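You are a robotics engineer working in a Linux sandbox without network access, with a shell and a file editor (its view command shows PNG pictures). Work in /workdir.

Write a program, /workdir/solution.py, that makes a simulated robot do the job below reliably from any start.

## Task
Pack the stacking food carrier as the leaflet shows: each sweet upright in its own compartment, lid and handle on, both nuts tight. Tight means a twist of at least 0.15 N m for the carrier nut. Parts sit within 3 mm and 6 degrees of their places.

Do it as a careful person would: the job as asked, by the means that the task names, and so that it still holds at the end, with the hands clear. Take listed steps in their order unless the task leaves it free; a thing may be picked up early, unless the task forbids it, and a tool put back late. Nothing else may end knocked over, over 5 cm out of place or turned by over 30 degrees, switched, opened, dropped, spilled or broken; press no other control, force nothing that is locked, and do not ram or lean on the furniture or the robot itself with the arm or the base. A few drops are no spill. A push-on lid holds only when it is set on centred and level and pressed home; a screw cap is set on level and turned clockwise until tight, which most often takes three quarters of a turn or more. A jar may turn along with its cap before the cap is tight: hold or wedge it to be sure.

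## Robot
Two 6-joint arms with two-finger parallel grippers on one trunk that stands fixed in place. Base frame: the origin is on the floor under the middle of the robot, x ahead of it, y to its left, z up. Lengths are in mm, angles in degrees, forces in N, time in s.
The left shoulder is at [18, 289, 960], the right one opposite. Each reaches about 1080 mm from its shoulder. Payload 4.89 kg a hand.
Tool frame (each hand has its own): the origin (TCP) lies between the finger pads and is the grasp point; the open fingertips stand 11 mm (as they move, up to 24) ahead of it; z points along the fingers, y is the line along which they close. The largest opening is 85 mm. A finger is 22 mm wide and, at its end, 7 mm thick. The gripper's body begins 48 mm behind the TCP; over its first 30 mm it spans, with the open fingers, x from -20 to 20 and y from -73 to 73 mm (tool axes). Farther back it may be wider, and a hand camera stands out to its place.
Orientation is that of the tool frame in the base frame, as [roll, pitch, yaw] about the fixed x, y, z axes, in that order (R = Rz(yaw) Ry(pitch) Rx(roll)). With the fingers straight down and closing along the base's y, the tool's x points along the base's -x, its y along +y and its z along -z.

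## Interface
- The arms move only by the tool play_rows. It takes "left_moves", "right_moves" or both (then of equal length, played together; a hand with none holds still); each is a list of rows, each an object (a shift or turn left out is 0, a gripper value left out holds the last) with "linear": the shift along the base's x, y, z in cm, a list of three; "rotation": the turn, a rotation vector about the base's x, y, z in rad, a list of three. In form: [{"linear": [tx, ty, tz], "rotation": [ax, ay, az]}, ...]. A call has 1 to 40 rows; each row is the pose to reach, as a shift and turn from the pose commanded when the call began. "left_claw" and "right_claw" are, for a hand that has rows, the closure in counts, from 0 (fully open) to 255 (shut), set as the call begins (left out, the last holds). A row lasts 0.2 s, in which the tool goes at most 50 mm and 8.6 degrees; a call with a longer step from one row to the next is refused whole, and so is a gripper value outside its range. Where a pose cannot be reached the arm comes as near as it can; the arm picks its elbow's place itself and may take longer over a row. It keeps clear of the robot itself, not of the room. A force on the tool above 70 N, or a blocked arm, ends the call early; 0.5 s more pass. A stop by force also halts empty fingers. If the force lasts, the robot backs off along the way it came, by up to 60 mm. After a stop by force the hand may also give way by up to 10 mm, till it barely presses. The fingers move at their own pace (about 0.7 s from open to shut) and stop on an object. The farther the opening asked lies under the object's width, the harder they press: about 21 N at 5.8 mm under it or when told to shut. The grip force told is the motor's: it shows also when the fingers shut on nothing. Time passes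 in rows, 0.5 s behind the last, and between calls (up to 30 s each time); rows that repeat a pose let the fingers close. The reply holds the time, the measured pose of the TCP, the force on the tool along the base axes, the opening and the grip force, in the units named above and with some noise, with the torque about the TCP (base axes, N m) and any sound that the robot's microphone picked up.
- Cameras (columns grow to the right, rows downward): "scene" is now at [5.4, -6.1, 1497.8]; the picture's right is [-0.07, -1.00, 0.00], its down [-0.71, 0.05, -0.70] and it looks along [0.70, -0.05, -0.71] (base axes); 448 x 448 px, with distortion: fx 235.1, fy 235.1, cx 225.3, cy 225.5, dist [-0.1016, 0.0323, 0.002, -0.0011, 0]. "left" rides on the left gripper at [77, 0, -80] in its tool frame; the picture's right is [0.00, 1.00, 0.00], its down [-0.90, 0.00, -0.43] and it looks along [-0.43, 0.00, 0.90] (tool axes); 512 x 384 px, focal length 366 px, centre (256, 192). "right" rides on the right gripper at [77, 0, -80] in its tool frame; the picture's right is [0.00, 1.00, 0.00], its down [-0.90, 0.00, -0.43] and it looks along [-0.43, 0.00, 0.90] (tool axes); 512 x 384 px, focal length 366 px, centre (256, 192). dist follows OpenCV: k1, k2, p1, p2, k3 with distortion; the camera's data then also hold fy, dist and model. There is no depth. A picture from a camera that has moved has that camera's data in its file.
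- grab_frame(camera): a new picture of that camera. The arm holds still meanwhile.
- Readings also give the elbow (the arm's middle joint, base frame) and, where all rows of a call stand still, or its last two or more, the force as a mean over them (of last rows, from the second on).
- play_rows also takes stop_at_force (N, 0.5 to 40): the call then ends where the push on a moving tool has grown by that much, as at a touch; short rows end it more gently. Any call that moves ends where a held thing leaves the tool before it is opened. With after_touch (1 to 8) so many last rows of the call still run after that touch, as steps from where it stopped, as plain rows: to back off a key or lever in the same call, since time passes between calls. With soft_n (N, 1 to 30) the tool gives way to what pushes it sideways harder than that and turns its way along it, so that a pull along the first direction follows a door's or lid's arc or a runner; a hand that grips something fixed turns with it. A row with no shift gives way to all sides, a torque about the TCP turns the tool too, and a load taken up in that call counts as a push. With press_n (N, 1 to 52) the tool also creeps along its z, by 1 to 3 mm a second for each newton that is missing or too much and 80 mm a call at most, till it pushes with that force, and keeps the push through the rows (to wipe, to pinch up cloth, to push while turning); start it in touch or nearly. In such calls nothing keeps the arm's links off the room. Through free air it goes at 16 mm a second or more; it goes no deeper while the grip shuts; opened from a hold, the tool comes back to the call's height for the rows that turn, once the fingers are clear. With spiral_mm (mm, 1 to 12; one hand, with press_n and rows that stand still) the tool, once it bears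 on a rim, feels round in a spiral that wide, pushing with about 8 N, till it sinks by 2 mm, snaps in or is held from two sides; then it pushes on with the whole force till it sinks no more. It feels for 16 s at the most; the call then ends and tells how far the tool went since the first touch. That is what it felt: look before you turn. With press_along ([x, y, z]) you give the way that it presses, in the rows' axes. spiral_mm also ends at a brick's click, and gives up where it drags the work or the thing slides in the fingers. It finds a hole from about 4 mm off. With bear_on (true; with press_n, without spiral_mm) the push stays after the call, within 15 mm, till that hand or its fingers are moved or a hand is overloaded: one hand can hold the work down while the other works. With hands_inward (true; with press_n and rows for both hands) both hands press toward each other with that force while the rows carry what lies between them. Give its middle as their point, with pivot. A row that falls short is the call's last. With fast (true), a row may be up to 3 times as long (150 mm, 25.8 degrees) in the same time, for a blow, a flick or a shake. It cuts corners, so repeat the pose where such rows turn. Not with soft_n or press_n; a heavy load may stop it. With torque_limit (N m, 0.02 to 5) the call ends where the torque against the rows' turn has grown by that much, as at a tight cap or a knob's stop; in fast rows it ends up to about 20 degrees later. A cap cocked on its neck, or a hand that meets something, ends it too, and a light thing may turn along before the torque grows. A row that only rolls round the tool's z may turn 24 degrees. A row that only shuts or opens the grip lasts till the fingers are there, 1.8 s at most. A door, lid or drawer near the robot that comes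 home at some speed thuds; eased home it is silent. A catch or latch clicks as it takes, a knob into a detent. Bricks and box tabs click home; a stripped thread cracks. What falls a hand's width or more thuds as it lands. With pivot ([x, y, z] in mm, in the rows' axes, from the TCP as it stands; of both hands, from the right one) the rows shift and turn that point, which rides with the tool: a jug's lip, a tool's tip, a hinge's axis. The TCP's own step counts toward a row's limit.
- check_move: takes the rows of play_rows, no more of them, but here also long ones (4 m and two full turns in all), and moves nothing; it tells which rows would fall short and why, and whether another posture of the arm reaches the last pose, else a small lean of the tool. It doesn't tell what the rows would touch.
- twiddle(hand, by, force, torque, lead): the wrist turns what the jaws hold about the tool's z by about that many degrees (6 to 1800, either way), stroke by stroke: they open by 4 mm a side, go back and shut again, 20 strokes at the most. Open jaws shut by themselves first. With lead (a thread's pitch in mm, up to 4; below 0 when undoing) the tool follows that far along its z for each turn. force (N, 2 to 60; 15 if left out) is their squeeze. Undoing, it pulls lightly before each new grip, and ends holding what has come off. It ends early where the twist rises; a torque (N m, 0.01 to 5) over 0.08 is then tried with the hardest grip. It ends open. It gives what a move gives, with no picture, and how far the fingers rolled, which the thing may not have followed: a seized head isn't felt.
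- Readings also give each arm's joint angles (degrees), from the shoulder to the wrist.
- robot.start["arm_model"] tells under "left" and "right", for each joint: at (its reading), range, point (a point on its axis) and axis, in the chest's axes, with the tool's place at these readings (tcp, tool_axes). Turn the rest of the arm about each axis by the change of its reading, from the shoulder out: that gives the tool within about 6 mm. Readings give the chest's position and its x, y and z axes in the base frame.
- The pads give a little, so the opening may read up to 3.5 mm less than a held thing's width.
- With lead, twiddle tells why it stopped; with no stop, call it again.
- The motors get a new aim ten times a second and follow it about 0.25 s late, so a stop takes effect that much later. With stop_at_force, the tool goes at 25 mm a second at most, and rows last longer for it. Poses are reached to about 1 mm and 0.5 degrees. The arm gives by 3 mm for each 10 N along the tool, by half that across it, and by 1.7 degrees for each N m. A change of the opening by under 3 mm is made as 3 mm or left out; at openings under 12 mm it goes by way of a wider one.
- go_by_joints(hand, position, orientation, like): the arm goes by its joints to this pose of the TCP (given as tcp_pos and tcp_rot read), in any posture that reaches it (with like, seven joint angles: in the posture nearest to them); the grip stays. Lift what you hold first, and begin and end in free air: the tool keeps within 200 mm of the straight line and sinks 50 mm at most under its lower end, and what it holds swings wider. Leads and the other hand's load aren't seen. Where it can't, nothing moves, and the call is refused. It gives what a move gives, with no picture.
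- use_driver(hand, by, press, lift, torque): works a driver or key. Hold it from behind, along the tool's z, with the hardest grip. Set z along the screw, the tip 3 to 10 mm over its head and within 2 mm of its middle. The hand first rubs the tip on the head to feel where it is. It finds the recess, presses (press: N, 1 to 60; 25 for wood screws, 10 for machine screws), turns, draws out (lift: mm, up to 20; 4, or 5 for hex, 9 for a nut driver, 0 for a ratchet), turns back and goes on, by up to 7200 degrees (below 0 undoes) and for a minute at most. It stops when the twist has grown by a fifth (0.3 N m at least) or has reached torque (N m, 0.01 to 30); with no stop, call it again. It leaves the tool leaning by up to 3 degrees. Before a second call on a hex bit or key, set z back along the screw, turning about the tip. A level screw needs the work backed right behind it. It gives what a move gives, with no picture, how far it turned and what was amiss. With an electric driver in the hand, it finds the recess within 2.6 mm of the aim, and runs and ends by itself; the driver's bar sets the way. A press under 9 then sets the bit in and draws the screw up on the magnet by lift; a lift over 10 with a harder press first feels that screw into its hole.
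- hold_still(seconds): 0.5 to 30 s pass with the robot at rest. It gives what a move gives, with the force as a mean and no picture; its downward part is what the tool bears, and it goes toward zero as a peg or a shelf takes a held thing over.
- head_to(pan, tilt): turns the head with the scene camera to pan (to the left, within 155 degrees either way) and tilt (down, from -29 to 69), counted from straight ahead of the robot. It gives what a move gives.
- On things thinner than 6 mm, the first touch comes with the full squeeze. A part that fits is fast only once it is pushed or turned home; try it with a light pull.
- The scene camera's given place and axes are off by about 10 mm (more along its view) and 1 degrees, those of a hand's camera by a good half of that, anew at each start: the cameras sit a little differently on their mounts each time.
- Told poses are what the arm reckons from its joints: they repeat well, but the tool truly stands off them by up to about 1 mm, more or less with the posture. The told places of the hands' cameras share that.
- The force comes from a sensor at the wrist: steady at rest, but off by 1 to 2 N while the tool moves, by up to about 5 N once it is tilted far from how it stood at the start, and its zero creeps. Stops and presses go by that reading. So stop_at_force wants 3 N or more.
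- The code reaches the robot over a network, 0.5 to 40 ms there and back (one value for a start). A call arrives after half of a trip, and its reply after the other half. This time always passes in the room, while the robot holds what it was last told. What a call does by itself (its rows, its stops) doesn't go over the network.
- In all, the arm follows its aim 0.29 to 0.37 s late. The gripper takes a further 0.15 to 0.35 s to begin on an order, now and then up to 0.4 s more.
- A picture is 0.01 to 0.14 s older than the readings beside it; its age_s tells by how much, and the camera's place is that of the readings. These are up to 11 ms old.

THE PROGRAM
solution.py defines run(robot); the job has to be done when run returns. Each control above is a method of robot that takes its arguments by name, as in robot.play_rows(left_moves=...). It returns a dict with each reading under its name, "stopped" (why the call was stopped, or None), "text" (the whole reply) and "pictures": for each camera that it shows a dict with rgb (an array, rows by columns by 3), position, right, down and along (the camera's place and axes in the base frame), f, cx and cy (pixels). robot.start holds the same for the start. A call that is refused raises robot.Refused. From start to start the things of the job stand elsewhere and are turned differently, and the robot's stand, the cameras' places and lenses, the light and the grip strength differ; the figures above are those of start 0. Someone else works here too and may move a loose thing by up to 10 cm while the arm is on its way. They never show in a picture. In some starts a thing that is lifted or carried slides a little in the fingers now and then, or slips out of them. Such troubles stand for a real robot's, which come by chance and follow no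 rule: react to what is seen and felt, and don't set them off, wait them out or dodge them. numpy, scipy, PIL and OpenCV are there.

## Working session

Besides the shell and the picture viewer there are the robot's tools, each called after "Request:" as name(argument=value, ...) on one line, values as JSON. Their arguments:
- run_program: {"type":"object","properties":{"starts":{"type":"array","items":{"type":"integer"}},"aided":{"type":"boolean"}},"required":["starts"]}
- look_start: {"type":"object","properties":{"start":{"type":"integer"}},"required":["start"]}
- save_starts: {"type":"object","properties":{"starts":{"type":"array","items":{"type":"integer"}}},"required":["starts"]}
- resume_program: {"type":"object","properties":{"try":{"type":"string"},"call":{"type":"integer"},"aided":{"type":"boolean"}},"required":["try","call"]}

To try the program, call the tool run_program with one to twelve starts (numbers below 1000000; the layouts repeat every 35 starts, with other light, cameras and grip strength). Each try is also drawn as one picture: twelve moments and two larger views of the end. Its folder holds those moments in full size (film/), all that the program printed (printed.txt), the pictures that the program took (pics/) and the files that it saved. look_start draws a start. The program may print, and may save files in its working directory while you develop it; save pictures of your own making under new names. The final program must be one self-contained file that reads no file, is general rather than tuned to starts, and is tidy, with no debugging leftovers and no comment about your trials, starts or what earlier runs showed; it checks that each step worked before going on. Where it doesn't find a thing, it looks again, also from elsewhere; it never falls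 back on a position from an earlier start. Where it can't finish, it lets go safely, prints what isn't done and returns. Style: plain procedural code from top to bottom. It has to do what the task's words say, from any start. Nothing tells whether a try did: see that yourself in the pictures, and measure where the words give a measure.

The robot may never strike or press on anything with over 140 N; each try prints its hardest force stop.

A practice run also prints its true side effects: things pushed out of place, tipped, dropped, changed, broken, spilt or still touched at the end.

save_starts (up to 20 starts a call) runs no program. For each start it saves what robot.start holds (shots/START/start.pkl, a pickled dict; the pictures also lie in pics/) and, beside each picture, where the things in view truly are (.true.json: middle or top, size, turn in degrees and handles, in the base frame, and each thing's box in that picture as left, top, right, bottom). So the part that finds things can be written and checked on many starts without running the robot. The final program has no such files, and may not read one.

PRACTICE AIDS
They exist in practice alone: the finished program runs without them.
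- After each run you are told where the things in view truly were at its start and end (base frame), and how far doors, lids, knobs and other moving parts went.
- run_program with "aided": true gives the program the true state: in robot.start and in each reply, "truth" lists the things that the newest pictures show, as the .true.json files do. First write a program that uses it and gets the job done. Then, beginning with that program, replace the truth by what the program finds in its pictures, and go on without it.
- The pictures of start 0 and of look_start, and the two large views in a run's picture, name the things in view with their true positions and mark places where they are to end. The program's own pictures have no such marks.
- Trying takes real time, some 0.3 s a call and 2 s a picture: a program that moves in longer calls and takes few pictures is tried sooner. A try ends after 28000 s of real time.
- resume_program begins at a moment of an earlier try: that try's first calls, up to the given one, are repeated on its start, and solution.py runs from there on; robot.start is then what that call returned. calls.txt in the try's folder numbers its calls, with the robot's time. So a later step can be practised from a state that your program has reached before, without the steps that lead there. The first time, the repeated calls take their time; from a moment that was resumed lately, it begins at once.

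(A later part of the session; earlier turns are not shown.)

```bash
cd /workdir && wc -l src/*.py && cat src/10_head.py src/20_shapes.py src/30_see.py
```

```text
  101 src/10_head.py
  111 src/20_shapes.py
  203 src/30_see.py
   97 src/35_find.py
  154 src/40_move.py
  216 src/50_look.py
  369 src/60_work.py
 1251 total
"""Packs the stacking food carrier in the order of its leaflet.

Lengths are in mm and angles in degrees. A pose is a 4 x 4 matrix in the base
frame; the origin of a thing lies under its middle, at its foot.
"""
import cv2
import numpy as np
from scipy.optimize import least_squares
from scipy.spatial.transform import Rotation

HANDS = ("left", "right")
UP = np.array([0.0, 0.0, 1.0])

# The robot.
CAMERA_AT = np.array([77.0, 0.0, -80.0])
CLEAR_SIGHT = np.array([-0.33, 0.0, 0.944])
WRIST_BACK, WRIST_LINK, WRIST_SIDE, ARM_LENGTH = 242.0, 100.0, 134.0, 815.0

# The parts. Each hand's readings are offset so that the table, as that hand sees it, lies at this height.
TABLE, TRAY_FLOOR = 720.0, 4.0
ROD_X, ROD_TOP, FRAME_FLOOR = 71.0, 166.0, 6.0
TIN_HEIGHT, TIN_WALL, TIN_FLOOR, LUG_TOP, LUG_BOTTOM = 44.0, 55.2, 3.8, 39.0, 31.0
PLATE_TOP, BAR_HEIGHT, NUT_HEIGHT = 5.0, 47.5, 14.0
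TIN_SEAT, TIER, LID_SEAT, HANDLE_SEAT = 8.4, 44.0, 38.0, 145.0
THREAD, PITCH = 5.9, 1.0

# The leaflet's steps: each part with its place on the frame or, for sweets and the lid, in the top tin.
QUARTERS = [(x, y, TIN_FLOOR) for x in (22.6, -22.6) for y in (22.6, -22.6)]
STEPS = ([("blue tin", (0, 0, TIN_SEAT))] + [("green jelly", place) for place in QUARTERS]
         + [("yellow tin", (0, 0, TIN_SEAT + TIER))] + [("pink jelly", place) for place in QUARTERS]
         + [("white tin", (0, 0, TIN_SEAT + 2 * TIER))] + [("cake", (0, y, TIN_FLOOR)) for y in (19.2, -19.2)]
         + [("lid", (0, 0, LID_SEAT)), ("handle", (0, 0, HANDLE_SEAT))]
         + [("nut", (x, 0, HANDLE_SEAT + PLATE_TOP + THREAD)) for x in (ROD_X, -ROD_X)])

state = {}


# ---------------------------------------------------------------- poses

def turn(vector):
    return Rotation.from_rotvec(np.array(vector, float), degrees=True).as_matrix()


def turn_between(start, end):
    return Rotation.from_matrix(end[:3, :3] @ start[:3, :3].T).as_rotvec(degrees=True)


def make_pose(position, yaw=0.0):
    pose = np.eye(4)
    pose[:3, :3] = turn(UP * yaw)
    pose[:3, 3] = position
    return pose


def tool_pose(position, yaw, lean=0.0):
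    """Fingers down and camera looking along yaw; a lean swings the fingers that way too."""
    pose = make_pose(position, yaw)
    pose[:3, :3] = pose[:3, :3] @ turn([0, 180 - lean, 0])
    return pose


def shifted(pose, shift):
    return make_pose(shift) @ pose


def at_height(pose, z):
    return shifted(pose, UP * (z - pose[2, 3]))


def apply(pose, points):
    return np.asarray(points, float) @ pose[:3, :3].T + pose[:3, 3]


def seen_from(base, pose):
    return np.linalg.inv(base) @ pose


def wrap(angle, period=360.0):
    return (angle + period / 2) % period - period / 2


def heading(yaw):
    return turn(UP * yaw)[:, 0]


def bearing(vector):
    return np.degrees(np.arctan2(vector[1], vector[0]))


def yaw_of(pose):
    return wrap(bearing(pose[:3, 1]) - 90)


def tilt_of(pose):
    return np.degrees(np.arccos(np.clip(pose[2, 2], -1, 1)))


def apart(one, other):
    return np.linalg.norm(one[:2, 3] - other[:2, 3])


# ---------------------------------------------------------------- shapes
# An outline has one row for each point of an edge: its place, the direction of the edge,
# the signed radius if it is the flank of a round bar, and the side that it shows from, if only from one.

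def ring(x, z, radius, count, first=0.0, last=360.0):
    angle = np.radians(first + (np.arange(count) + 0.5) / count * (last - first))
    cos, sin, zero = np.cos(angle), np.sin(angle), np.zeros(count)
    return np.column_stack([x + radius * cos, radius * sin, zero + z, -sin, cos] + [zero] * 5)


def line(start, end, count, radius=0.0, side=(0, 0, 0)):
    span = np.subtract(end, start)
    points = start + np.outer(np.arange(1, count + 1) / (count + 1), span)
    return np.column_stack([points, np.tile([*(span / np.linalg.norm(span)), radius, *side], (count, 1))])


def bar(start, end, radius, count):
    return np.vstack([line(start, end, count, radius), line(start, end, count, -radius)])


def chain(corners, z, spacing):
    return np.vstack([line((*a, z), (*b, z), int(np.linalg.norm(np.subtract(a, b)) / spacing))
                      for a, b in zip(corners, corners[1:])])


def moved(outline, pose):
    axes = pose[:3, :3].T
    return np.hstack([apply(pose, outline[:, :3]), outline[:, 3:6] @ axes, outline[:, 6:7], outline[:, 7:] @ axes])


def both_ends(*edges):
    half = np.vstack(edges)
    return np.vstack([half, moved(half, make_pose([0, 0, 0], 180))])


def block(xs, ys, zs):
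    return np.array([[x, y, z] for x in xs for y in ys for z in zs], float)


def drum(x, radius, bottom, top):
    return np.vstack([ring(x, z, radius, 24)[:, :3] for z in (bottom, top)])


def rods(bottom):
    count = int(min((ROD_TOP - bottom) / 1.5, 30))
    return both_ends(bar((ROD_X, 0, bottom), (ROD_X, 0, ROD_TOP - 1), 2.9, count))


HAND_BLOCKS = [block((-18, 18), (-70, 70), (-48, -100)), block((-56, 38), (-38, 38), (-82, -240)),
               block((38, 98), (-18, 18), (-80, -116))]
LUGS = both_ends(ring(ROD_X, LUG_TOP, 9, 20, -130, 130), ring(ROD_X, LUG_TOP, 3.85, 14))
OUTLINES = {
    "tin": np.vstack([ring(0, TIN_HEIGHT, 57.2, 70), ring(0, TIN_HEIGHT, 53.7, 70), LUGS]),
    "frame": np.vstack([both_ends(ring(0, FRAME_FLOOR, 60, 36, 12, 168),
                                  chain([(60, -10), (81, -10), (81, 10), (60, 10)], FRAME_FLOOR, 3)),
                        rods(10)[::2]]),
    "lid": np.vstack([ring(0, 9.6, 58.25, 80), ring(0, 26, 9.7, 20)]),
    "handle": np.vstack([both_ends(chain([(25, -11), (82, -11), (82, 11), (25, 11), (25, -11)], PLATE_TOP, 3),
                                   ring(ROD_X, PLATE_TOP, 3.85, 14), bar((32, 0, 8), (32, 0, 36), 4.2, 6)),
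                         bar((-20, 0, BAR_HEIGHT), (20, 0, BAR_HEIGHT), 7, 10)]),
    "jelly": np.vstack([ring(0, 29, 5.05, 30), ring(0, 25, 17.3, 30)]),
    "cake": both_ends(line((-30, 16, 25), (30, 16, 25), 24, side=(0, -1, 0)), line((30, -16, 25), (30, 16, 25), 13, side=(-1, 0, 0)),
                      line((-30, 16, 21.4), (30, 16, 21.4), 24, side=(0, 1, 0)), line((30, -16, 21.4), (30, 16, 21.4), 13, side=(1, 0, 0))),
    "nut": np.vstack([ring(0, NUT_HEIGHT, 13.2, 36), ring(0, NUT_HEIGHT, 3.05, 16)]),
    "tray": both_ends(chain([(-130, -149), (130, -149)], 11, 6), chain([(136.5, -142), (136.5, 142)], 11, 6)),
}
BULKS = {"tin": [drum(0, 54, 15, 30)],
         "handle": [block(range(-32, 33, 8), (-7, 7), (BAR_HEIGHT - 3, BAR_HEIGHT + 4)), block((-36, 36), (-4, 4), (15, 25, 35, 45))]}
SOLIDS = {kind: np.vstack([outline[:, :3], *BULKS.get(kind, [])]) for kind, outline in OUTLINES.items()}
TIERS = {"frame": 30, "tin": TIN_HEIGHT, "lid": 12}
THREADED = ("tin", "handle", "nut")
SWEETS = ("jelly", "cake")
SMALL = ("jelly", "cake", "nut")
ROUND = ("lid", "jelly", "nut")
RADIUS = {"tin": 57, "frame": 60, "lid": 58, "handle": 11, "jelly": 18, "cake": 16, "nut": 13, "tray": 137}

# Each part's kind, number and colour: the limits of its hue and of its saturation.
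PARTS = {"tray": ("tray", 2, None),
         "blue tin": ("tin", 1, (180, 260, 0.25, 1)),
         "yellow tin": ("tin", 1, (30, 72, 0.5, 1)),
         "lid": ("lid", 1, (342, 380, 0.25, 1)),
         "white tin": ("tin", 1, (0, 360, 0, 0.42)),
         "frame": ("frame", 1, None),
         "handle": ("handle", 1, None),
         "green jelly": ("jelly", 4, (85, 185, 0.15, 1)),
         "pink jelly": ("jelly", 4, (295, 366, 0.1, 0.7)),
         "nut": ("nut", 2, (340, 380, 0.3, 1)),
         "cake": ("cake", 2, (352, 392, 0.05, 1))}

# For each style of grip the openings to come down, to grip and to let go, and the width of what is held.
OPENINGS = {"tin": (24, 0, 14, 3), "frame": (34, 0, 30, 6), "lid": (44, 0, 34, 20), "handle": (40, 0, 30, 14),
            "jelly": (50, 30, 39, 35.5), "nut": (38, 0, 34, 26), "cake": (74, 55, 64, 56), "cake crosswise": (44, 28.5, 38, 29.5)}

# The grips of each style: a cost, and the tool's pose in the thing's frame.
GRIPS = {
    "tin": [(abs(angle - 70) / 20, tool_pose(TIN_WALL * heading(side * angle) + UP * 48, side * (angle + 90)))
            for side in (1, -1) for angle in (70, 80)],
    "frame": [(abs(lean) / 20, tool_pose([ROD_X, 0, 150], yaw, lean)) for yaw in (90, -90) for lean in (0, 10, 20, 30)],
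    "lid": [(lean / 10, tool_pose([min(4 - lean / 5, 0), 0, min(39 + lean / 5, 43)], 0, lean)) for lean in range(0, 41, 10)],
    "handle": [(abs(lean) / 10, tool_pose([-9 - lean / 4, 0, 60], 0, lean)) for lean in range(-10, 41, 10)],
    "jelly": [(abs(lean) / 40 + abs(x) / 10, tool_pose([x - lean / 4, 0, 37], 0, lean))
              for lean in (0, 10, -10, 20) for x in (0, 2, -2)],
    "cake": [(abs(y) / 10 + lean / 10, tool_pose([0, y - lean / 4, 27], 90, lean)) for y in (0, 3, -3) for lean in (0, 10)],
    "cake crosswise": [(abs(x) / 10 + abs(lean) / 10, tool_pose([x - lean / 4, 0, 33], 0, lean))
                       for x in (0, 8, -8) for lean in range(-30, 31, 15)],
    "nut": [((8 - depth) / 3 + lean, tool_pose([-lean / 3, 0, NUT_HEIGHT + 24.2 - depth], 0, lean))
            for depth in (8, 6, 4) for lean in (0, 15)],
}
TURNING_GRIP = tool_pose([0, 0, NUT_HEIGHT + 14.5], 0)


# ---------------------------------------------------------------- seeing

def tip_ahead(opening):
    """How far the fingertips stand ahead of the TCP."""
    return np.interp(opening, [0, 25, 38, 50, 62, 74, 85], [24.4, 24.2, 23.2, 21.6, 19.2, 15.7, 11.2])


def finger_blocks(opening):
    """The corners of the parts of both fingers, in the tool frame."""
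    inner, tip = opening / 2, tip_ahead(opening)
    finger = [block((-11, 11), (inner, inner + 7), (tip, tip - 38)),
              block((-8, 8), (inner + 7, inner + 12.5), (tip - 5.5, tip - 38)),
              block((-14, 14), (inner, inner + 30), (tip - 39, tip - 65))]
    return finger + [part * [1, -1, 1] for part in finger]


def project(view, points):
    local = (points - view["camera"][:3, 3]) @ view["camera"][:3, :3]
    return local[..., :2] / np.maximum(local[..., 2:], 5.0) * view["f"] + view["centre"]


def unproject(view, pixel, z):
    ray = view["camera"][:3, :3] @ [*((pixel - view["centre"]) / view["f"]), 1.0]
    return view["camera"][:3, 3] + ray * (z - view["camera"][2, 3]) / min(ray[2], -0.05)


def sample(image, pixels):
    pixels = np.clip(pixels, -50, 2000).astype(np.float32)
    grid = pixels if pixels.ndim == 3 else pixels[None]
    values = cv2.remap(image, grid[..., 0], grid[..., 1], cv2.INTER_LINEAR)
    return values if pixels.ndim == 3 else values[0]


def without(view, pose, bodies, margin=5):
    """The same view, but blind where these convex bodies are."""
    free = view["free"].copy()
    for body in bodies:
        hull = cv2.convexHull(project(view, apply(pose, body)).round().astype(np.int32))
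        cv2.fillConvexPoly(free, hull, 0.0)
        cv2.polylines(free, [hull], True, 0.0, 2 * margin)
    return {**view, "free": free}


def mounted(view, mount, margin):
    """The view with its camera's true seat, and with the fingers blanked out."""
    free = np.zeros(view["rgb"].shape[:2], np.float32)
    free[4:-4, 4:-4] = 1
    world = make_pose(state["offset"][view["hand"]])
    view = {**view, "camera": world @ view["told"] @ mount, "tool": world @ view["told tool"], "free": free}
    return without(view, view["tool"], finger_blocks(view["opening"]), margin)


def make_view(hand, picture, tool, opening):
    told = make_pose(picture["position"])
    axes = np.column_stack([picture["right"], picture["down"], picture["along"]])
    told[:3, :3] = Rotation.from_matrix(axes).as_matrix()
    rgb = cv2.GaussianBlur(np.asarray(picture["rgb"], np.float32), (0, 0), 0.7)
    return {"hand": hand, "rgb": rgb, "grain": edge_field(rgb), "told": told, "told tool": tool, "opening": opening,
            "f": picture["f"], "centre": np.array([picture["cx"], picture["cy"]]) - 0.5}


def vivid(rgb):
    return 2.5 * rgb - 1.5 * rgb.mean(-1, keepdims=True)


def edge_field(rgb):
    """At each pixel the doubled direction across the edge, near unit length on a clear one."""
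    dx, dy = (cv2.Scharr(vivid(rgb), -1, *order, scale=1 / 32) for order in ((1, 0), (0, 1)))
    xx, yy, xy = (dx * dx).sum(2), (dy * dy).sum(2), (dx * dy).sum(2)
    return np.dstack([xx - yy, 2 * xy]) / (xx + yy + 25)[..., None]


def doubled(across):
    return np.column_stack([across[:, 0] ** 2 - across[:, 1] ** 2, 2 * across[:, 0] * across[:, 1]])


def trace(view, outline, pose):
    """An outline's points in the room and in the picture, and the picture's directions across it."""
    points, along, radius, side = np.hsplit(moved(outline, pose), [3, 6, 7])
    rays = points - view["camera"][:3, 3]
    flank = np.cross(along, rays)
    points = points + flank / (np.linalg.norm(flank, axis=1, keepdims=True) + 1e-9) * radius
    pixels = project(view, points)
    across = (project(view, points + 0.1 * along) - pixels)[:, ::-1] * [1, -1]
    across /= np.linalg.norm(across, axis=1, keepdims=True) + 1e-9
    visible = (sample(view["free"], pixels) > 0.99) & ((side * rays).sum(1) <= 0)
    return points[visible], pixels[visible], across[visible]


def support(views, outline, pose, least=0.5):
    """How well edges bear an outline out: 0 for none, near 1 for all. Unseen points under least count as none."""
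    total, count = 0.0, 0
    for view in views:
        _, pixels, across = trace(view, outline, pose)
        if len(pixels):
            total += (sample(view["grain"], pixels) * doubled(across)).sum()
            count += len(pixels)
    return total / max(count, least * len(outline))


def tinted(rgb, colour):
    first, last, palest, deepest = colour
    hue, saturation, _ = cv2.split(cv2.cvtColor(rgb, cv2.COLOR_RGB2HSV))
    return ((hue - first) % 360 <= last - first) & (saturation >= palest) & (saturation <= deepest)


def search(views, name, centre, span, yaws, count):
    """Slides an upright part's outline over plan views round centre, and gives the poses where it matches best."""
    kind, _, colour = PARTS[name]
    flat = OUTLINES[kind][OUTLINES[kind][:, 6] == 0]
    size = np.hypot(flat[:, 0], flat[:, 1]).max()
    cell = max(0.8, size / 55, span / 170, 1.3 * np.mean([np.linalg.norm(v["camera"][:3, 3] - centre) / v["f"] for v in views]))
    pad, half = int(size / cell) + 2, int(span / cell) + 1
    steps = np.arange(-half - pad, half + pad + 1) * cell
    grid = np.dstack([*np.meshgrid(steps, steps), np.zeros((len(steps),) * 2)]) + centre
    scores = np.zeros((len(yaws), 2 * half + 1, 2 * half + 1), np.float32)
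    for height in np.unique(flat[:, 2]):
        edges, field, tint, seen = flat[flat[:, 2] == height], 0, 0, 0.5
        for view in views:
            pixels = project(view, grid + UP * height)
            free, rgb = sample(view["free"], pixels), sample(view["rgb"], pixels)
            field, seen = field + edge_field(rgb) * free[..., None], seen + free
            tint = tint + free * (tinted(rgb, colour) if colour else 1)
        field = cv2.GaussianBlur(field / seen[..., None], (0, 0), 0.8)
        for score, yaw in zip(scores, yaws):
            spin, stamp = turn(UP * yaw)[:2, :2], np.zeros((2 * pad + 1, 2 * pad + 1, 2), np.float32)
            column, row = (np.round(edges[:, :2] @ spin.T / cell).astype(int) + pad).T
            np.add.at(stamp, (row, column), -doubled(edges[:, 3:5] @ spin.T))
            score += cv2.matchTemplate(field, stamp, cv2.TM_CCORR)
    patch = (int(1.5 * RADIUS[kind] / cell),) * 2
    tint = cv2.blur(tint, patch) / cv2.blur(seen, patch)
    best, poses = scores.max(0) * np.minimum(tint[pad:-pad, pad:-pad] / 0.2, 1), []
    while len(poses) < count and best.max() > 0.08 * len(flat):
        row, column = np.unravel_index(best.argmax(), best.shape)
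        if tint[row + pad, column + pad] > 0.1:
            poses.append(make_pose(grid[row + pad, column + pad], yaws[scores[:, row, column].argmax()]))
        cv2.circle(best, (int(column), int(row)), int(5 / cell) + 1, -1.0, -1)
    return poses


def edge_misses(view, outline, pose, reach):
    """For the points with an edge within reach pixels: place, miss, its change for each mm of shift, and weight."""
    points, pixels, across = trace(view, outline, pose)
    if not len(points):
        return points, np.zeros(0), points, np.zeros(0)
    offsets = np.arange(-reach - 1, reach + 1.01, 0.5)
    probes = pixels[:, None] + offsets[:, None] * across[:, None]
    along = across[:, None, ::-1] * [1, -1]
    colours = sum(sample(view["rgb"], probes + side * along) for side in (-0.8, 0, 0.8)) / 3
    slope = np.linalg.norm(vivid(colours[:, 2:] - colours[:, :-2]), axis=2)
    before, here, after, offsets = slope[:, :-2], slope[:, 1:-1], slope[:, 2:], offsets[2:-2]
    merit = (here >= before) * (here >= after) * np.sqrt(here) * np.exp(-(offsets / reach) ** 2)
    pick = np.arange(len(points)), merit.argmax(1)
    before, here, after = before[pick], here[pick], after[pick]
    miss = offsets[pick[1]] + 0.25 * (after - before) / np.maximum(2 * here - before - after, 1e-3)
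    weight = (merit[pick] > 0) * here ** 2 / (here ** 2 + 150) / (1 + (miss / (0.25 * reach)) ** 2)
    axes, lens = view["camera"][:3, :3], view["camera"][:3, 3]
    gain = np.column_stack([view["f"] * across, -((pixels - view["centre"]) * across).sum(1)]) @ axes.T
    return points, miss, gain / ((points - lens) @ axes[:, 2])[:, None], np.sqrt(weight)


def pose_gain(points, gain, origin):
    return np.hstack([gain, np.radians(np.cross(points - origin, gain))])


def nudged(pose, change):
    moved = shifted(pose, change[:3])
    moved[:3, :3] = turn(change[3:]) @ pose[:3, :3]
    return moved


def fit(views, outline, guess, slack, reaches=(4, 3, 2, 2, 1.5, 1.5), start=0.0):
    """Draws an outline on to the edges. slack is how far each shift and turn may be off the guess."""
    change, stiffness = np.zeros(6) + start, np.diag(1 / np.maximum(slack, 1e-3))
    for reach in reaches:
        pose = nudged(guess, change)
        rows, wanted = [stiffness], [-stiffness @ change]
        for view in views:
            points, miss, gain, weight = edge_misses(view, outline, pose, reach)
            rows.append(pose_gain(points, gain, pose[:3, 3]) * weight[:, None])
            wanted.append(miss * weight)
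        change += np.linalg.lstsq(np.vstack(rows), np.concatenate(wanted), rcond=None)[0]
    return nudged(guess, change)


def best_fit(views, outline, guess, slack, scatter, tries):
    """The likeliest of several fits, begun round the guess and round the best so far."""
    def change(pose):
        return np.r_[pose[:3, 3] - guess[:3, 3], turn_between(guess, pose)]

    def merit(pose):
        return support(views, outline, pose, 0.3) - min(0.3, 0.003 * np.sum((change(pose) / np.maximum(slack, 1)) ** 2))

    chance, best = np.random.default_rng(0), fit(views, outline, guess, slack)
    for number in range(tries):
        start = chance.normal(size=6) * scatter
        start = change(best) + start / 2 if number % 3 == 2 else start
        pose = fit(views, outline, guess, slack, (6, 4, 3, 2, 2, 1.5) if number % 2 else (2, 1.5, 1.5), start)
        if merit(pose) > merit(best) + 0.02:
            best = fit(views, outline, guess, slack, (1.5, 1.5, 1.5), change(pose))
    return best
```

```bash
cd /workdir && cat src/35_find.py src/40_move.py src/50_look.py
```

```text
# ---------------------------------------------------------------- finding

def kind_of(name):
    return PARTS[name][0]


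def upright_fit(views, name, guess, height_slack, tries=0):
    spin = 0 if kind_of(name) in ROUND else 1
    return best_fit(views, OUTLINES[kind_of(name)], guess, [9, 9, height_slack, 0, 0, 9 * spin], [1.5, 1.5, 0, 0, 0, spin], tries)


def candidates(views, name, centre, span, count, yaws=range(0, 180, 4), height_slack=0.3):
    """The places round centre where the part may stand, each with its support, best first."""
    kind = kind_of(name)
    poses = search(views, name, centre, span, [np.median(yaws)] if kind in ROUND else yaws, count) if views else []
    poses = [upright_fit(views, name, pose, height_slack, 12 * (kind in ("cake", "handle"))) for pose in poses]
    return sorted(((support(views, OUTLINES[kind], pose), pose) for pose in poses), key=lambda found: -found[0])


def find_near(views, name, guess, span, least=0.4, height_slack=0.3):
    """The part's pose if it still stands about where it was, else None."""
    found = candidates(views, name, guess[:3, 3], span, 2, yaw_of(guess) + np.arange(-6, 7, 2), height_slack)
    return found[0][1] if found and found[0][0] > least else None


def gap_to(thing, pose):
    """How far the middle of a pose lies outside a thing, as seen from above."""
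    footprint = cv2.convexHull(apply(thing["pose"], SOLIDS[kind_of(thing["name"])])[:, :2].astype(np.float32))
    return -cv2.pointPolygonTest(footprint, pose[:2, 3].tolist(), True)


def doubt(name, pose):
    """How often a try to take this part from about this place has failed."""
    return sum(thing["name"] == name and apart(thing["pose"], pose) < 10 for thing, _ in state["misses"])


def views_of(stations):
    return [view for views, _ in stations for view in views]


def find_all(stations, wanted, taken):
    """Up to the wanted number of each part, none in the place of another or of one that is taken."""
    things = []
    for name, count in wanted.items():
        found = [one for views, centre in stations if count for one in candidates(views, name, centre, 260, count + 5)]
        if name == "tray":
            # One corner of a tray doesn't tell its long side from its short one.
            found = [(support(views_of(stations), OUTLINES[name], pose), pose) for _, pose in found]
        for score, pose in sorted(found, key=lambda one: 0.15 * doubt(name, one[1]) - one[0]):
            gaps = [gap_to(rival, pose) for rival in things + taken if (rival["name"] == "tray") == (name == "tray")]
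            if count and score > 0.45 and min(gaps, default=999) > RADIUS[kind_of(name)] / 2:
                things.append({"name": name, "pose": pose, "score": score})
                count -= 1
    return things


def edge_sightings(view, things, span):
    """For each thing that the view shows well: its number, and its edge points on the thing and in the picture."""
    sightings = []
    for number, thing in enumerate(things):
        pose, outline = find_near([view], thing["name"], thing["pose"], span, 0.55, 5), OUTLINES[kind_of(thing["name"])]
        if pose is not None:
            points, pixels, across = trace(view, outline, pose)
            _, miss, _, weight = edge_misses(view, outline, pose, 3)
            sightings.append((number, apply(np.linalg.inv(pose), points), pixels + across * miss[:, None], across * weight[:, None]))
    return sightings


def solve_mount(views, things, mount):
    """The camera's true seat, at which the views agree on the things, or None. The things get their better poses."""
    for span, margin in ((24, 28), (5, 4)):
        views = [mounted(view, mount, margin) for view in views]
        seen = [(view, edge_sightings(view, things, span)) for view in views]
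        if sum(len(sightings) >= len(things) / 3 for _, sightings in seen) < 3:
            return None

        def placed(values):
            changes = np.insert(values[6:].reshape(-1, 4), [3, 3], 0, axis=1)
            return [nudged(thing["pose"], change) for thing, change in zip(things, changes)]

        def misses(values):
            poses, rows = placed(values), [values / 30]
            for view, sightings in seen:
                view = {**view, "camera": view["camera"] @ nudged(np.eye(4), values[:6])}
                rows += [((project(view, apply(poses[number], points)) - pixels) * across).sum(1)
                         for number, points, pixels, across in sightings]
            return np.concatenate(rows)

        rough = least_squares(misses, np.zeros(6 + 4 * len(things)), method="lm", max_nfev=200).x
        best = least_squares(misses, rough, loss="soft_l1", f_scale=0.3, max_nfev=12)
        for thing, pose in zip(things, placed(best.x)):
            thing["pose"] = pose
        mount = mount @ nudged(np.eye(4), best.x[:6])
        log("mount", mount[:3, 3], turn_between(np.eye(4), mount), [len(s) for _, s in seen], np.percentile(np.abs(best.fun), [50, 90]), np.array([t["pose"][2, 3] for t in things]))
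    return mount if np.median(np.abs(best.fun)) < 0.3 else None


# ---------------------------------------------------------------- moving

def call(control, **arguments):
    state["reply"] = getattr(state["robot"], control)(**arguments)
    return state["reply"]["stopped"]


def reading(hand, name):
    return np.array(state["reply"][f"{hand}_{name}"], float)


def tool(hand):
    pose = make_pose(reading(hand, "tcp_pos") + state["offset"][hand])
    pose[:3, :3] = Rotation.from_euler("xyz", reading(hand, "tcp_rot"), degrees=True).as_matrix()
    return pose


def posture(hand, pose):
    """At this tool pose: the arm's spare length, the bearing of the arm and the angle of its last joint."""
    wrist = pose[:3, 3] - WRIST_BACK * pose[:3, 2] - state["offset"][hand] - state["shoulder"][hand]
    distance = max(np.hypot(*wrist[:2]), WRIST_SIDE + 1)
    swing = np.degrees(np.arcsin(WRIST_SIDE / distance))
    arm = bearing(wrist) + (swing if hand == "left" else -swing)
    link = np.cross(pose[:3, 2], heading(arm + 90))
    link /= np.linalg.norm(link)
    end = heading(arm) * np.sqrt(distance ** 2 - WRIST_SIDE ** 2) + UP * wrist[2] - WRIST_LINK * link
    return ARM_LENGTH - np.linalg.norm(end), arm, bearing([-link @ pose[:3, 0], -link @ pose[:3, 1]])


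def reachable(hand, pose, spare=3.0):
    length, _, twist = posture(hand, pose)
    return length >= spare and abs(twist) <= 168


def drawn_in(hand, pose):
    """The pose, moved toward the shoulder if the arm is too short for it."""
    inward = heading(bearing(state["shoulder"][hand] - pose[:3, 3]))
    for _ in range(20):
        spare = posture(hand, pose)[0]
        if spare >= 0.5:
            break
        pose = shifted(pose, (2 - spare) * inward)
    return pose


def claw(opening):
    return int(np.clip(round((85.7 - opening) / 0.337), 0, 255))


def leg(hand, start, end, step):
    """Poses from start to end, easing out, and turning the way round that the last joint allows."""
    swing = sum(posture(hand, end)[1:]) - sum(posture(hand, start)[1:])
    swing += wrap(yaw_of(end) - yaw_of(start) - swing)
    rest = turn_between(start, make_pose([0, 0, 0], -swing) @ end)
    shift = end[:3, 3] - start[:3, 3]
    count = int(np.ceil(max(np.linalg.norm(shift) / step, np.hypot(swing, np.linalg.norm(rest)) / min(step / 3, 7.5), 1)))
    shares = list(np.arange(1, count + 1) / count)
    if np.linalg.norm(shift) / count > 15:
        shares.insert(-1, 1 - 0.25 / count)
    poses = []
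    for share in shares:
        pose = shifted(start, shift * share)
        pose[:3, :3] = turn(UP * swing * share) @ turn(rest * share) @ start[:3, :3]
        poses.append(drawn_in(hand, pose))
    return poses


def move(hand, *goals, step=45.0, rest=0, opening=None, **options):
    """Goes through the goals in straight lines, step mm a row. Gives the reason if it was stopped."""
    path = [tool(hand)]
    for goal in goals:
        path += leg(hand, path[-1], goal, step)
    path = path[1:] + path[-1:] * rest
    if opening is not None:
        options[f"{hand}_claw"] = claw(opening)
    start = tool(hand)
    while path:
        # The arm takes whole millimetres and half degrees.
        rows = [{"linear": (np.round(pose[:3, 3] - start[:3, 3]) / 10).tolist(),
                 "rotation": np.radians(np.round(2 * turn_between(start, pose)) / 2).tolist()} for pose in path[:40]]
        stopped = call("play_rows", **{f"{hand}_moves": rows}, **options)
        if stopped:
            return stopped
        start = nudged(start, np.r_[np.multiply(rows[-1]["linear"], 10), np.degrees(rows[-1]["rotation"])])
        path = path[40:]
        options.pop(f"{hand}_claw", None)
    return None


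def settle(hand, goal):
    """Takes out what is left of the error after a move."""
    for _ in range(2):
        now = tool(hand)
        if np.abs(goal[:3, 3] - now[:3, 3]).max() > 0.62 or np.abs(turn_between(now, goal)).max() > 0.35:
            move(hand, goal)


def slipped(stopped):
    """Whether a call ended because the grip was lost; with a soft thing that may be for a moment only."""
    return "left the tool" in (stopped or "")


def set_grip(hand, opening):
    if slipped(move(hand, tool(hand), opening=opening)):
        move(hand, tool(hand), opening=opening)


def headroom():
    """The height that clears the carrier: its rods, or its handle once that may be on."""
    handled = "handle" in [name for name, _ in STEPS[:state["brought"] + (not state["load"])]]
    return TABLE + 10 + (HANDLE_SEAT + BAR_HEIGHT + 7 if handled else ROD_TOP)


def travel(hand, goal, hang=25.0, **options):
    """Goes up, across above all things and down; hang tells how far the fingers or their load reach under the TCP."""
    level = headroom() + hang
    for _ in range(4):
        corners = [at_height(pose, level) for pose in (tool(hand), goal) if pose[2, 3] < level - 1]
        stopped = move(hand, *corners, goal, **options)
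        if not slipped(stopped):
            break
    require(not stopped, "the hand met something on its way")


def park(hand):
    goal = tool_pose(state["shoulder"][hand] + [400, 0, 90], 0)
    if np.linalg.norm(tool(hand)[:3, 3] - goal[:3, 3]) > 20:
        travel(hand, goal)


def make_way(hand):
    park(HANDS[1 - HANDS.index(hand)])


def clearance(pose, opening, points):
    """How far the hand at this pose stays from the points; under zero where one lies in it."""
    local = apply(np.linalg.inv(pose), points[np.linalg.norm(points[:, :2] - pose[:2, 3], axis=1) < 170])
    gap = 99.0
    for body in finger_blocks(opening) + HAND_BLOCKS:
        beyond = np.maximum(body.min(0) - local, local - body.max(0))
        gap = (np.linalg.norm(np.maximum(beyond, 0), axis=1) + np.minimum(beyond.max(1), 0)).min(initial=gap)
    return gap


def obstacles(but=None):
    return np.vstack([np.zeros((0, 3))] + [apply(thing["pose"], SOLIDS[kind_of(thing["name"])])
                                           for thing in state["loose"] + state["packed"] if thing is not but])


def require(condition, trouble):
    if not condition:
        raise RuntimeError(trouble)


# ---------------------------------------------------------------- looking round

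def look(hand):
    picture = state["robot"].grab_frame(camera=hand)["pictures"][hand]
    view = make_view(hand, picture, shifted(tool(hand), -state["offset"][hand]), float(reading(hand, "gripper_width")))
    return mounted(view, state["mount"][hand], 4) if hand in state["mount"] else mounted(view, np.eye(4), 28)


def viewpoint(hand, target, distance, swing, lean, beyond=0):
    """The free and reachable tool pose with target in clear sight that is nearest to this lean and swing off the arm."""
    arm, points = posture(hand, tool_pose(target, 0))[1], obstacles()
    options = sorted((abs(aside) / 2 + abs(more) + back / 3, aside, more, back)
                     for aside in range(-120, 121, 10) for more in range(-10, 45, 5) for back in (0, 30, 60, 120))
    for _, aside, more, back in options:
        pose = tool_pose(target + beyond * heading(arm), arm + swing + aside, lean + more)
        pose = shifted(pose, -pose[:3, :3] @ (CAMERA_AT + (distance + back) * CLEAR_SIGHT))
        if reachable(hand, pose, 8) and clearance(pose, 85, points) > 18:
            return pose
    return None


def look_at(hand, target, shots):
    """Pictures of target, one for each distance, swing and lean that the hand can come near."""
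    make_way(hand)
    views = []
    for shot in shots:
        pose = viewpoint(hand, target, *shot)
        if pose is not None:
            travel(hand, pose, rest=1, opening=85)
            views.append(look(hand))
    return views


def nearest_hand(point):
    return min(HANDS, key=lambda hand: np.linalg.norm(state["shoulder"][hand] - point))


def calibrate(hand, views, centre):
    """Finds how the hand's camera sits from the parts that stand round centre."""
    wanted = {name: count for name, (kind, count, _) in PARTS.items() if kind in ("tin", "jelly", "nut")}
    things = [thing for thing in find_all([(views[:1], centre)], wanted, []) if thing["score"] > 0.6]
    things = sorted(things, key=lambda thing: -thing["score"])[:6]
    if len(things) > 1:
        middle = np.mean([thing["pose"][:3, 3] for thing in things], 0) + UP * 35
        views = views + look_at(hand, middle, [(260, 100, -5, -50), (300, 0, 25), (260, -100, -5, -50)])
        mount = solve_mount(views, things, np.eye(4))
        if mount is not None:
            state["offset"][hand] = UP * (TABLE + TRAY_FLOOR - np.percentile([thing["pose"][2, 3] for thing in things], 65))
            state["mount"][hand] = mount


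def recalibrate(hand, tin):
    """Improves on how the hand's camera sits, from close views of the tin in the frame."""
    if hand in state["mount"] and reachable(hand, tool_pose(tin["pose"][:3, 3] + UP * 200, 0)):
        views = look_at(hand, tin["pose"][:3, 3] + UP * TIN_HEIGHT, [(190, 100, -5), (320, 80, -5, -110), (220, 0, 28), (320, -80, -5, -110), (190, -100, -5)])
        seen = dict(tin)
        mount = solve_mount(views, [seen], state["mount"][hand])
        if mount is not None:
            state["offset"][hand] = state["offset"][hand] + UP * (tin["pose"] - seen["pose"])[2, 3]
            state["mount"][hand] = mount


def trays():
    return [thing["pose"] for thing in state["loose"] if thing["name"] == "tray"]


def floor_under(pose):
    return TABLE + TRAY_FLOOR * any((np.abs(seen_from(tray, pose)[:2, 3]) < [137, 150]).all() for tray in trays())


def survey():
    """Finds the trays and all parts that aren't packed. While one is missing it looks on, from further places."""
    pan = state["robot"].start["head pan, tilt"][0]
    strays = [thing for thing in state["loose"] if "stray" in thing]
    known = [thing["name"] for thing in state["packed"] + strays]
    wanted = {name: max(count - known.count(name), 0) for name, (_, count, _) in PARTS.items()}
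    state["surveys"] += 1
    swing, stations = 25 * (state["surveys"] % 3 - 1), []
    rounds = ([(20, 830), (2, 800), (-22, 850)], [(-31, 930), (-20, 700), (-12, 930), (0, 680), (10, 930), (20, 700), (30, 900)])
    for places in rounds:
        for side, distance in places:
            centre = distance * heading(pan + side) + UP * (TABLE + TRAY_FLOOR)
            hand = nearest_hand(centre)
            views = look_at(hand, centre, [(450, swing - 20, 0, 30), (450, swing + 50, 0, -20)])
            if views and hand not in state["mount"]:
                calibrate(hand, views, centre)
            if hand in state["mount"]:
                stations.append(([mounted(view, state["mount"][hand], 4) for view in views], centre))
        state["loose"] = find_all(stations, wanted, state["packed"])
        if len(state["loose"]) == sum(wanted.values()):
            break
    for thing in state["loose"]:
        height = TABLE if thing["name"] == "tray" else floor_under(thing["pose"])
        thing["pose"] = upright_fit(views_of(stations), thing["name"], at_height(thing["pose"], height), 0)
    log("survey", TABLE, [(t["name"], round(100 * t["score"]), show(t["pose"])) for t in state["loose"]])
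    state["loose"] += strays


# ---------------------------------------------------------------- the carrier

def frame():
    return state["packed"][0]


def last_packed(*kinds):
    return [thing for thing in state["packed"] if kind_of(thing["name"]) in kinds][-1]


def next_step():
    return min(set(range(len(STEPS) + 1)) - {thing["step"] for thing in state["packed"]})


def seat_of(step):
    name, place = STEPS[step]
    base = frame() if kind_of(name) in THREADED else last_packed("tin")
    return base["pose"] @ make_pose(place - UP * state["sunk"].get(step, 0))


def forget(thing):
    state["loose"] = [other for other in state["loose"] if other is not thing]


def seated(views, step):
    """A list with this step's part if the views show it in its place, else an empty one."""
    name, seat = STEPS[step][0], seat_of(step)
    # A tin at the right height is on the rods, though it may have drawn the frame aside.
    aside, above = (8, 2.5) if kind_of(name) == "tin" else (2.5, 4.5) if kind_of(name) in SMALL else (2.5, 2.5)
    pose = find_near(views, name, seat, aside + 4, 0.42, 2)
    log("seated", name, pose is not None and (show(seen_from(seat, pose)), round(support(views, OUTLINES[kind_of(name)], pose), 2)))
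    if pose is None or apart(pose, seat) > aside or abs((pose - seat)[2, 3]) > above or abs(yaw_of(seen_from(seat, pose))) > 5:
        return []
    return [{"name": name, "pose": at_height(pose, seat[2, 3]), "step": step}]


def carrier_views(hand, height=290):
    """Pictures of the carrier's top from both sides."""
    top = last_packed(*TIERS)
    target = apply(top["pose"], UP * TIERS[kind_of(top["name"])])
    across = wrap(yaw_of(frame()["pose"]) + 90 - posture(hand, tool_pose(target, 0))[1], 180)
    swings = [across, across - np.copysign(min(180, 150 + abs(across)), across)]
    swings.sort(key=lambda swing: abs(swing - posture(hand, tool(hand))[2]))
    return look_at(hand, target, [(max(TABLE + height - target[2], 180), swing, -5) for swing in swings])


def lid_turn(views, lid, pose):
    """The round lid's pose, turned as the parts on it show, or else the lugs under it."""
    parts = [moved(OUTLINES[thing["name"]], thing["pose"]) for thing in state["packed"] if thing["step"] > lid["step"]]
    marks = [moved(LUGS, last_packed("tin")["pose"]), moved(OUTLINES["handle"], seat_of(lid["step"] + 1))]
    marks = [moved(mark, np.linalg.inv(lid["pose"])) for mark in ([np.vstack(parts)] if parts else marks)]
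    turned = [pose @ make_pose([0, 0, 0], spin) for spin in np.arange(-90, 90, 0.5)]
    mark, pose = max(((mark, one) for mark in marks for one in turned), key=lambda option: support(views, *option))
    return fit(views, np.vstack([OUTLINES["lid"], mark]), pose, [2, 2, 1, 0, 0, 2], (2, 2, 1.5, 1.5))


def follow_carrier(views, span):
    """Moves all packed parts along with the top tier, if that is found within span of where it was."""
    top = last_packed(*TIERS)
    found = candidates(views, top["name"], top["pose"][:3, 3], span, 2, yaw_of(top["pose"]) + np.arange(-88, 89, 4), 3)
    if not found or found[0][0] < 0.5:
        return False
    pose = lid_turn(views, top, found[0][1]) if top["name"] == "lid" else found[0][1]
    carry = at_height(pose, top["pose"][2, 3]) @ np.linalg.inv(top["pose"])
    for thing in state["packed"]:
        thing["pose"] = carry @ thing["pose"]
    return True


def fit_rods(views):
    """Finds the rods exactly, as the tins have some play on them."""
    top = last_packed(*TIERS)
    if kind_of(top["name"]) == "tin":
        top["pose"] = fit(views, LUGS, top["pose"], [2, 2, 0, 0, 0, 2])
        frame()["pose"] = at_height(top["pose"], TABLE)
    bare = rods(top["pose"][2, 3] - TABLE + TIERS[kind_of(top["name"])] + 3)
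    frame()["pose"] = fit(views, bare, frame()["pose"], [1, 1, 0, 0, 0, 1], (2.5, 2, 2, 1.5, 1.5))
    log("carrier", top["name"], show(top["pose"]), "frame", show(frame()["pose"]), support(views, OUTLINES[kind_of(top["name"])], top["pose"]), support(views, bare, frame()["pose"]))


def find_strays(views, name):
    """Adds to the loose things the sweets that stand in the top tin, but not in their places."""
    tin = last_packed("tin")
    for score, pose in candidates(views, name, apply(tin["pose"], UP * (TIN_FLOOR + 2)), 40, 6, height_slack=6):
        others = [thing for thing in state["packed"] + state["loose"] if thing["name"] == name]
        if score > 0.6 and apart(pose, tin["pose"]) < 45 and all(gap_to(other, pose) > 8 for other in others):
            state["loose"].append({"name": name, "pose": pose, "stray": True})


def note_large_part(views):
    """Counts the tin, lid or handle that was brought last as packed, if it sits in its place."""
    step = next_step()
    if step <= state["brought"] and kind_of(STEPS[step][0]) not in SMALL:
        state["packed"] += seated(views, step)


def sight_carrier(hand):
    """Finds the carrier anew, and which of the parts brought so far sit in their places."""
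    views = carrier_views(hand)
    note_large_part(views)
    if not follow_carrier(views, 12):
        require(follow_carrier(carrier_views(hand, 450), 150), "the carrier isn't to be seen")
        views = carrier_views(hand)
        require(follow_carrier(views, 12), "the carrier isn't to be seen")
    note_large_part(views)
    if last_packed("handle", *TIERS)["name"] != "handle":
        fit_rods(views)
    top = last_packed("handle", *TIERS)["step"]
    state["packed"] = [thing for thing in state["packed"] if thing["step"] <= top]
    state["loose"] = [thing for thing in state["loose"] if "stray" not in thing]
    for step in range(top + 1, state["brought"] + 1):
        if kind_of(STEPS[step][0]) in SMALL:
            state["packed"] += seated(views, step)
    if next_step() <= state["brought"] and kind_of(STEPS[next_step()][0]) in SWEETS:
        find_strays(views, STEPS[next_step()][0])
    state["sighted"] = hand
```

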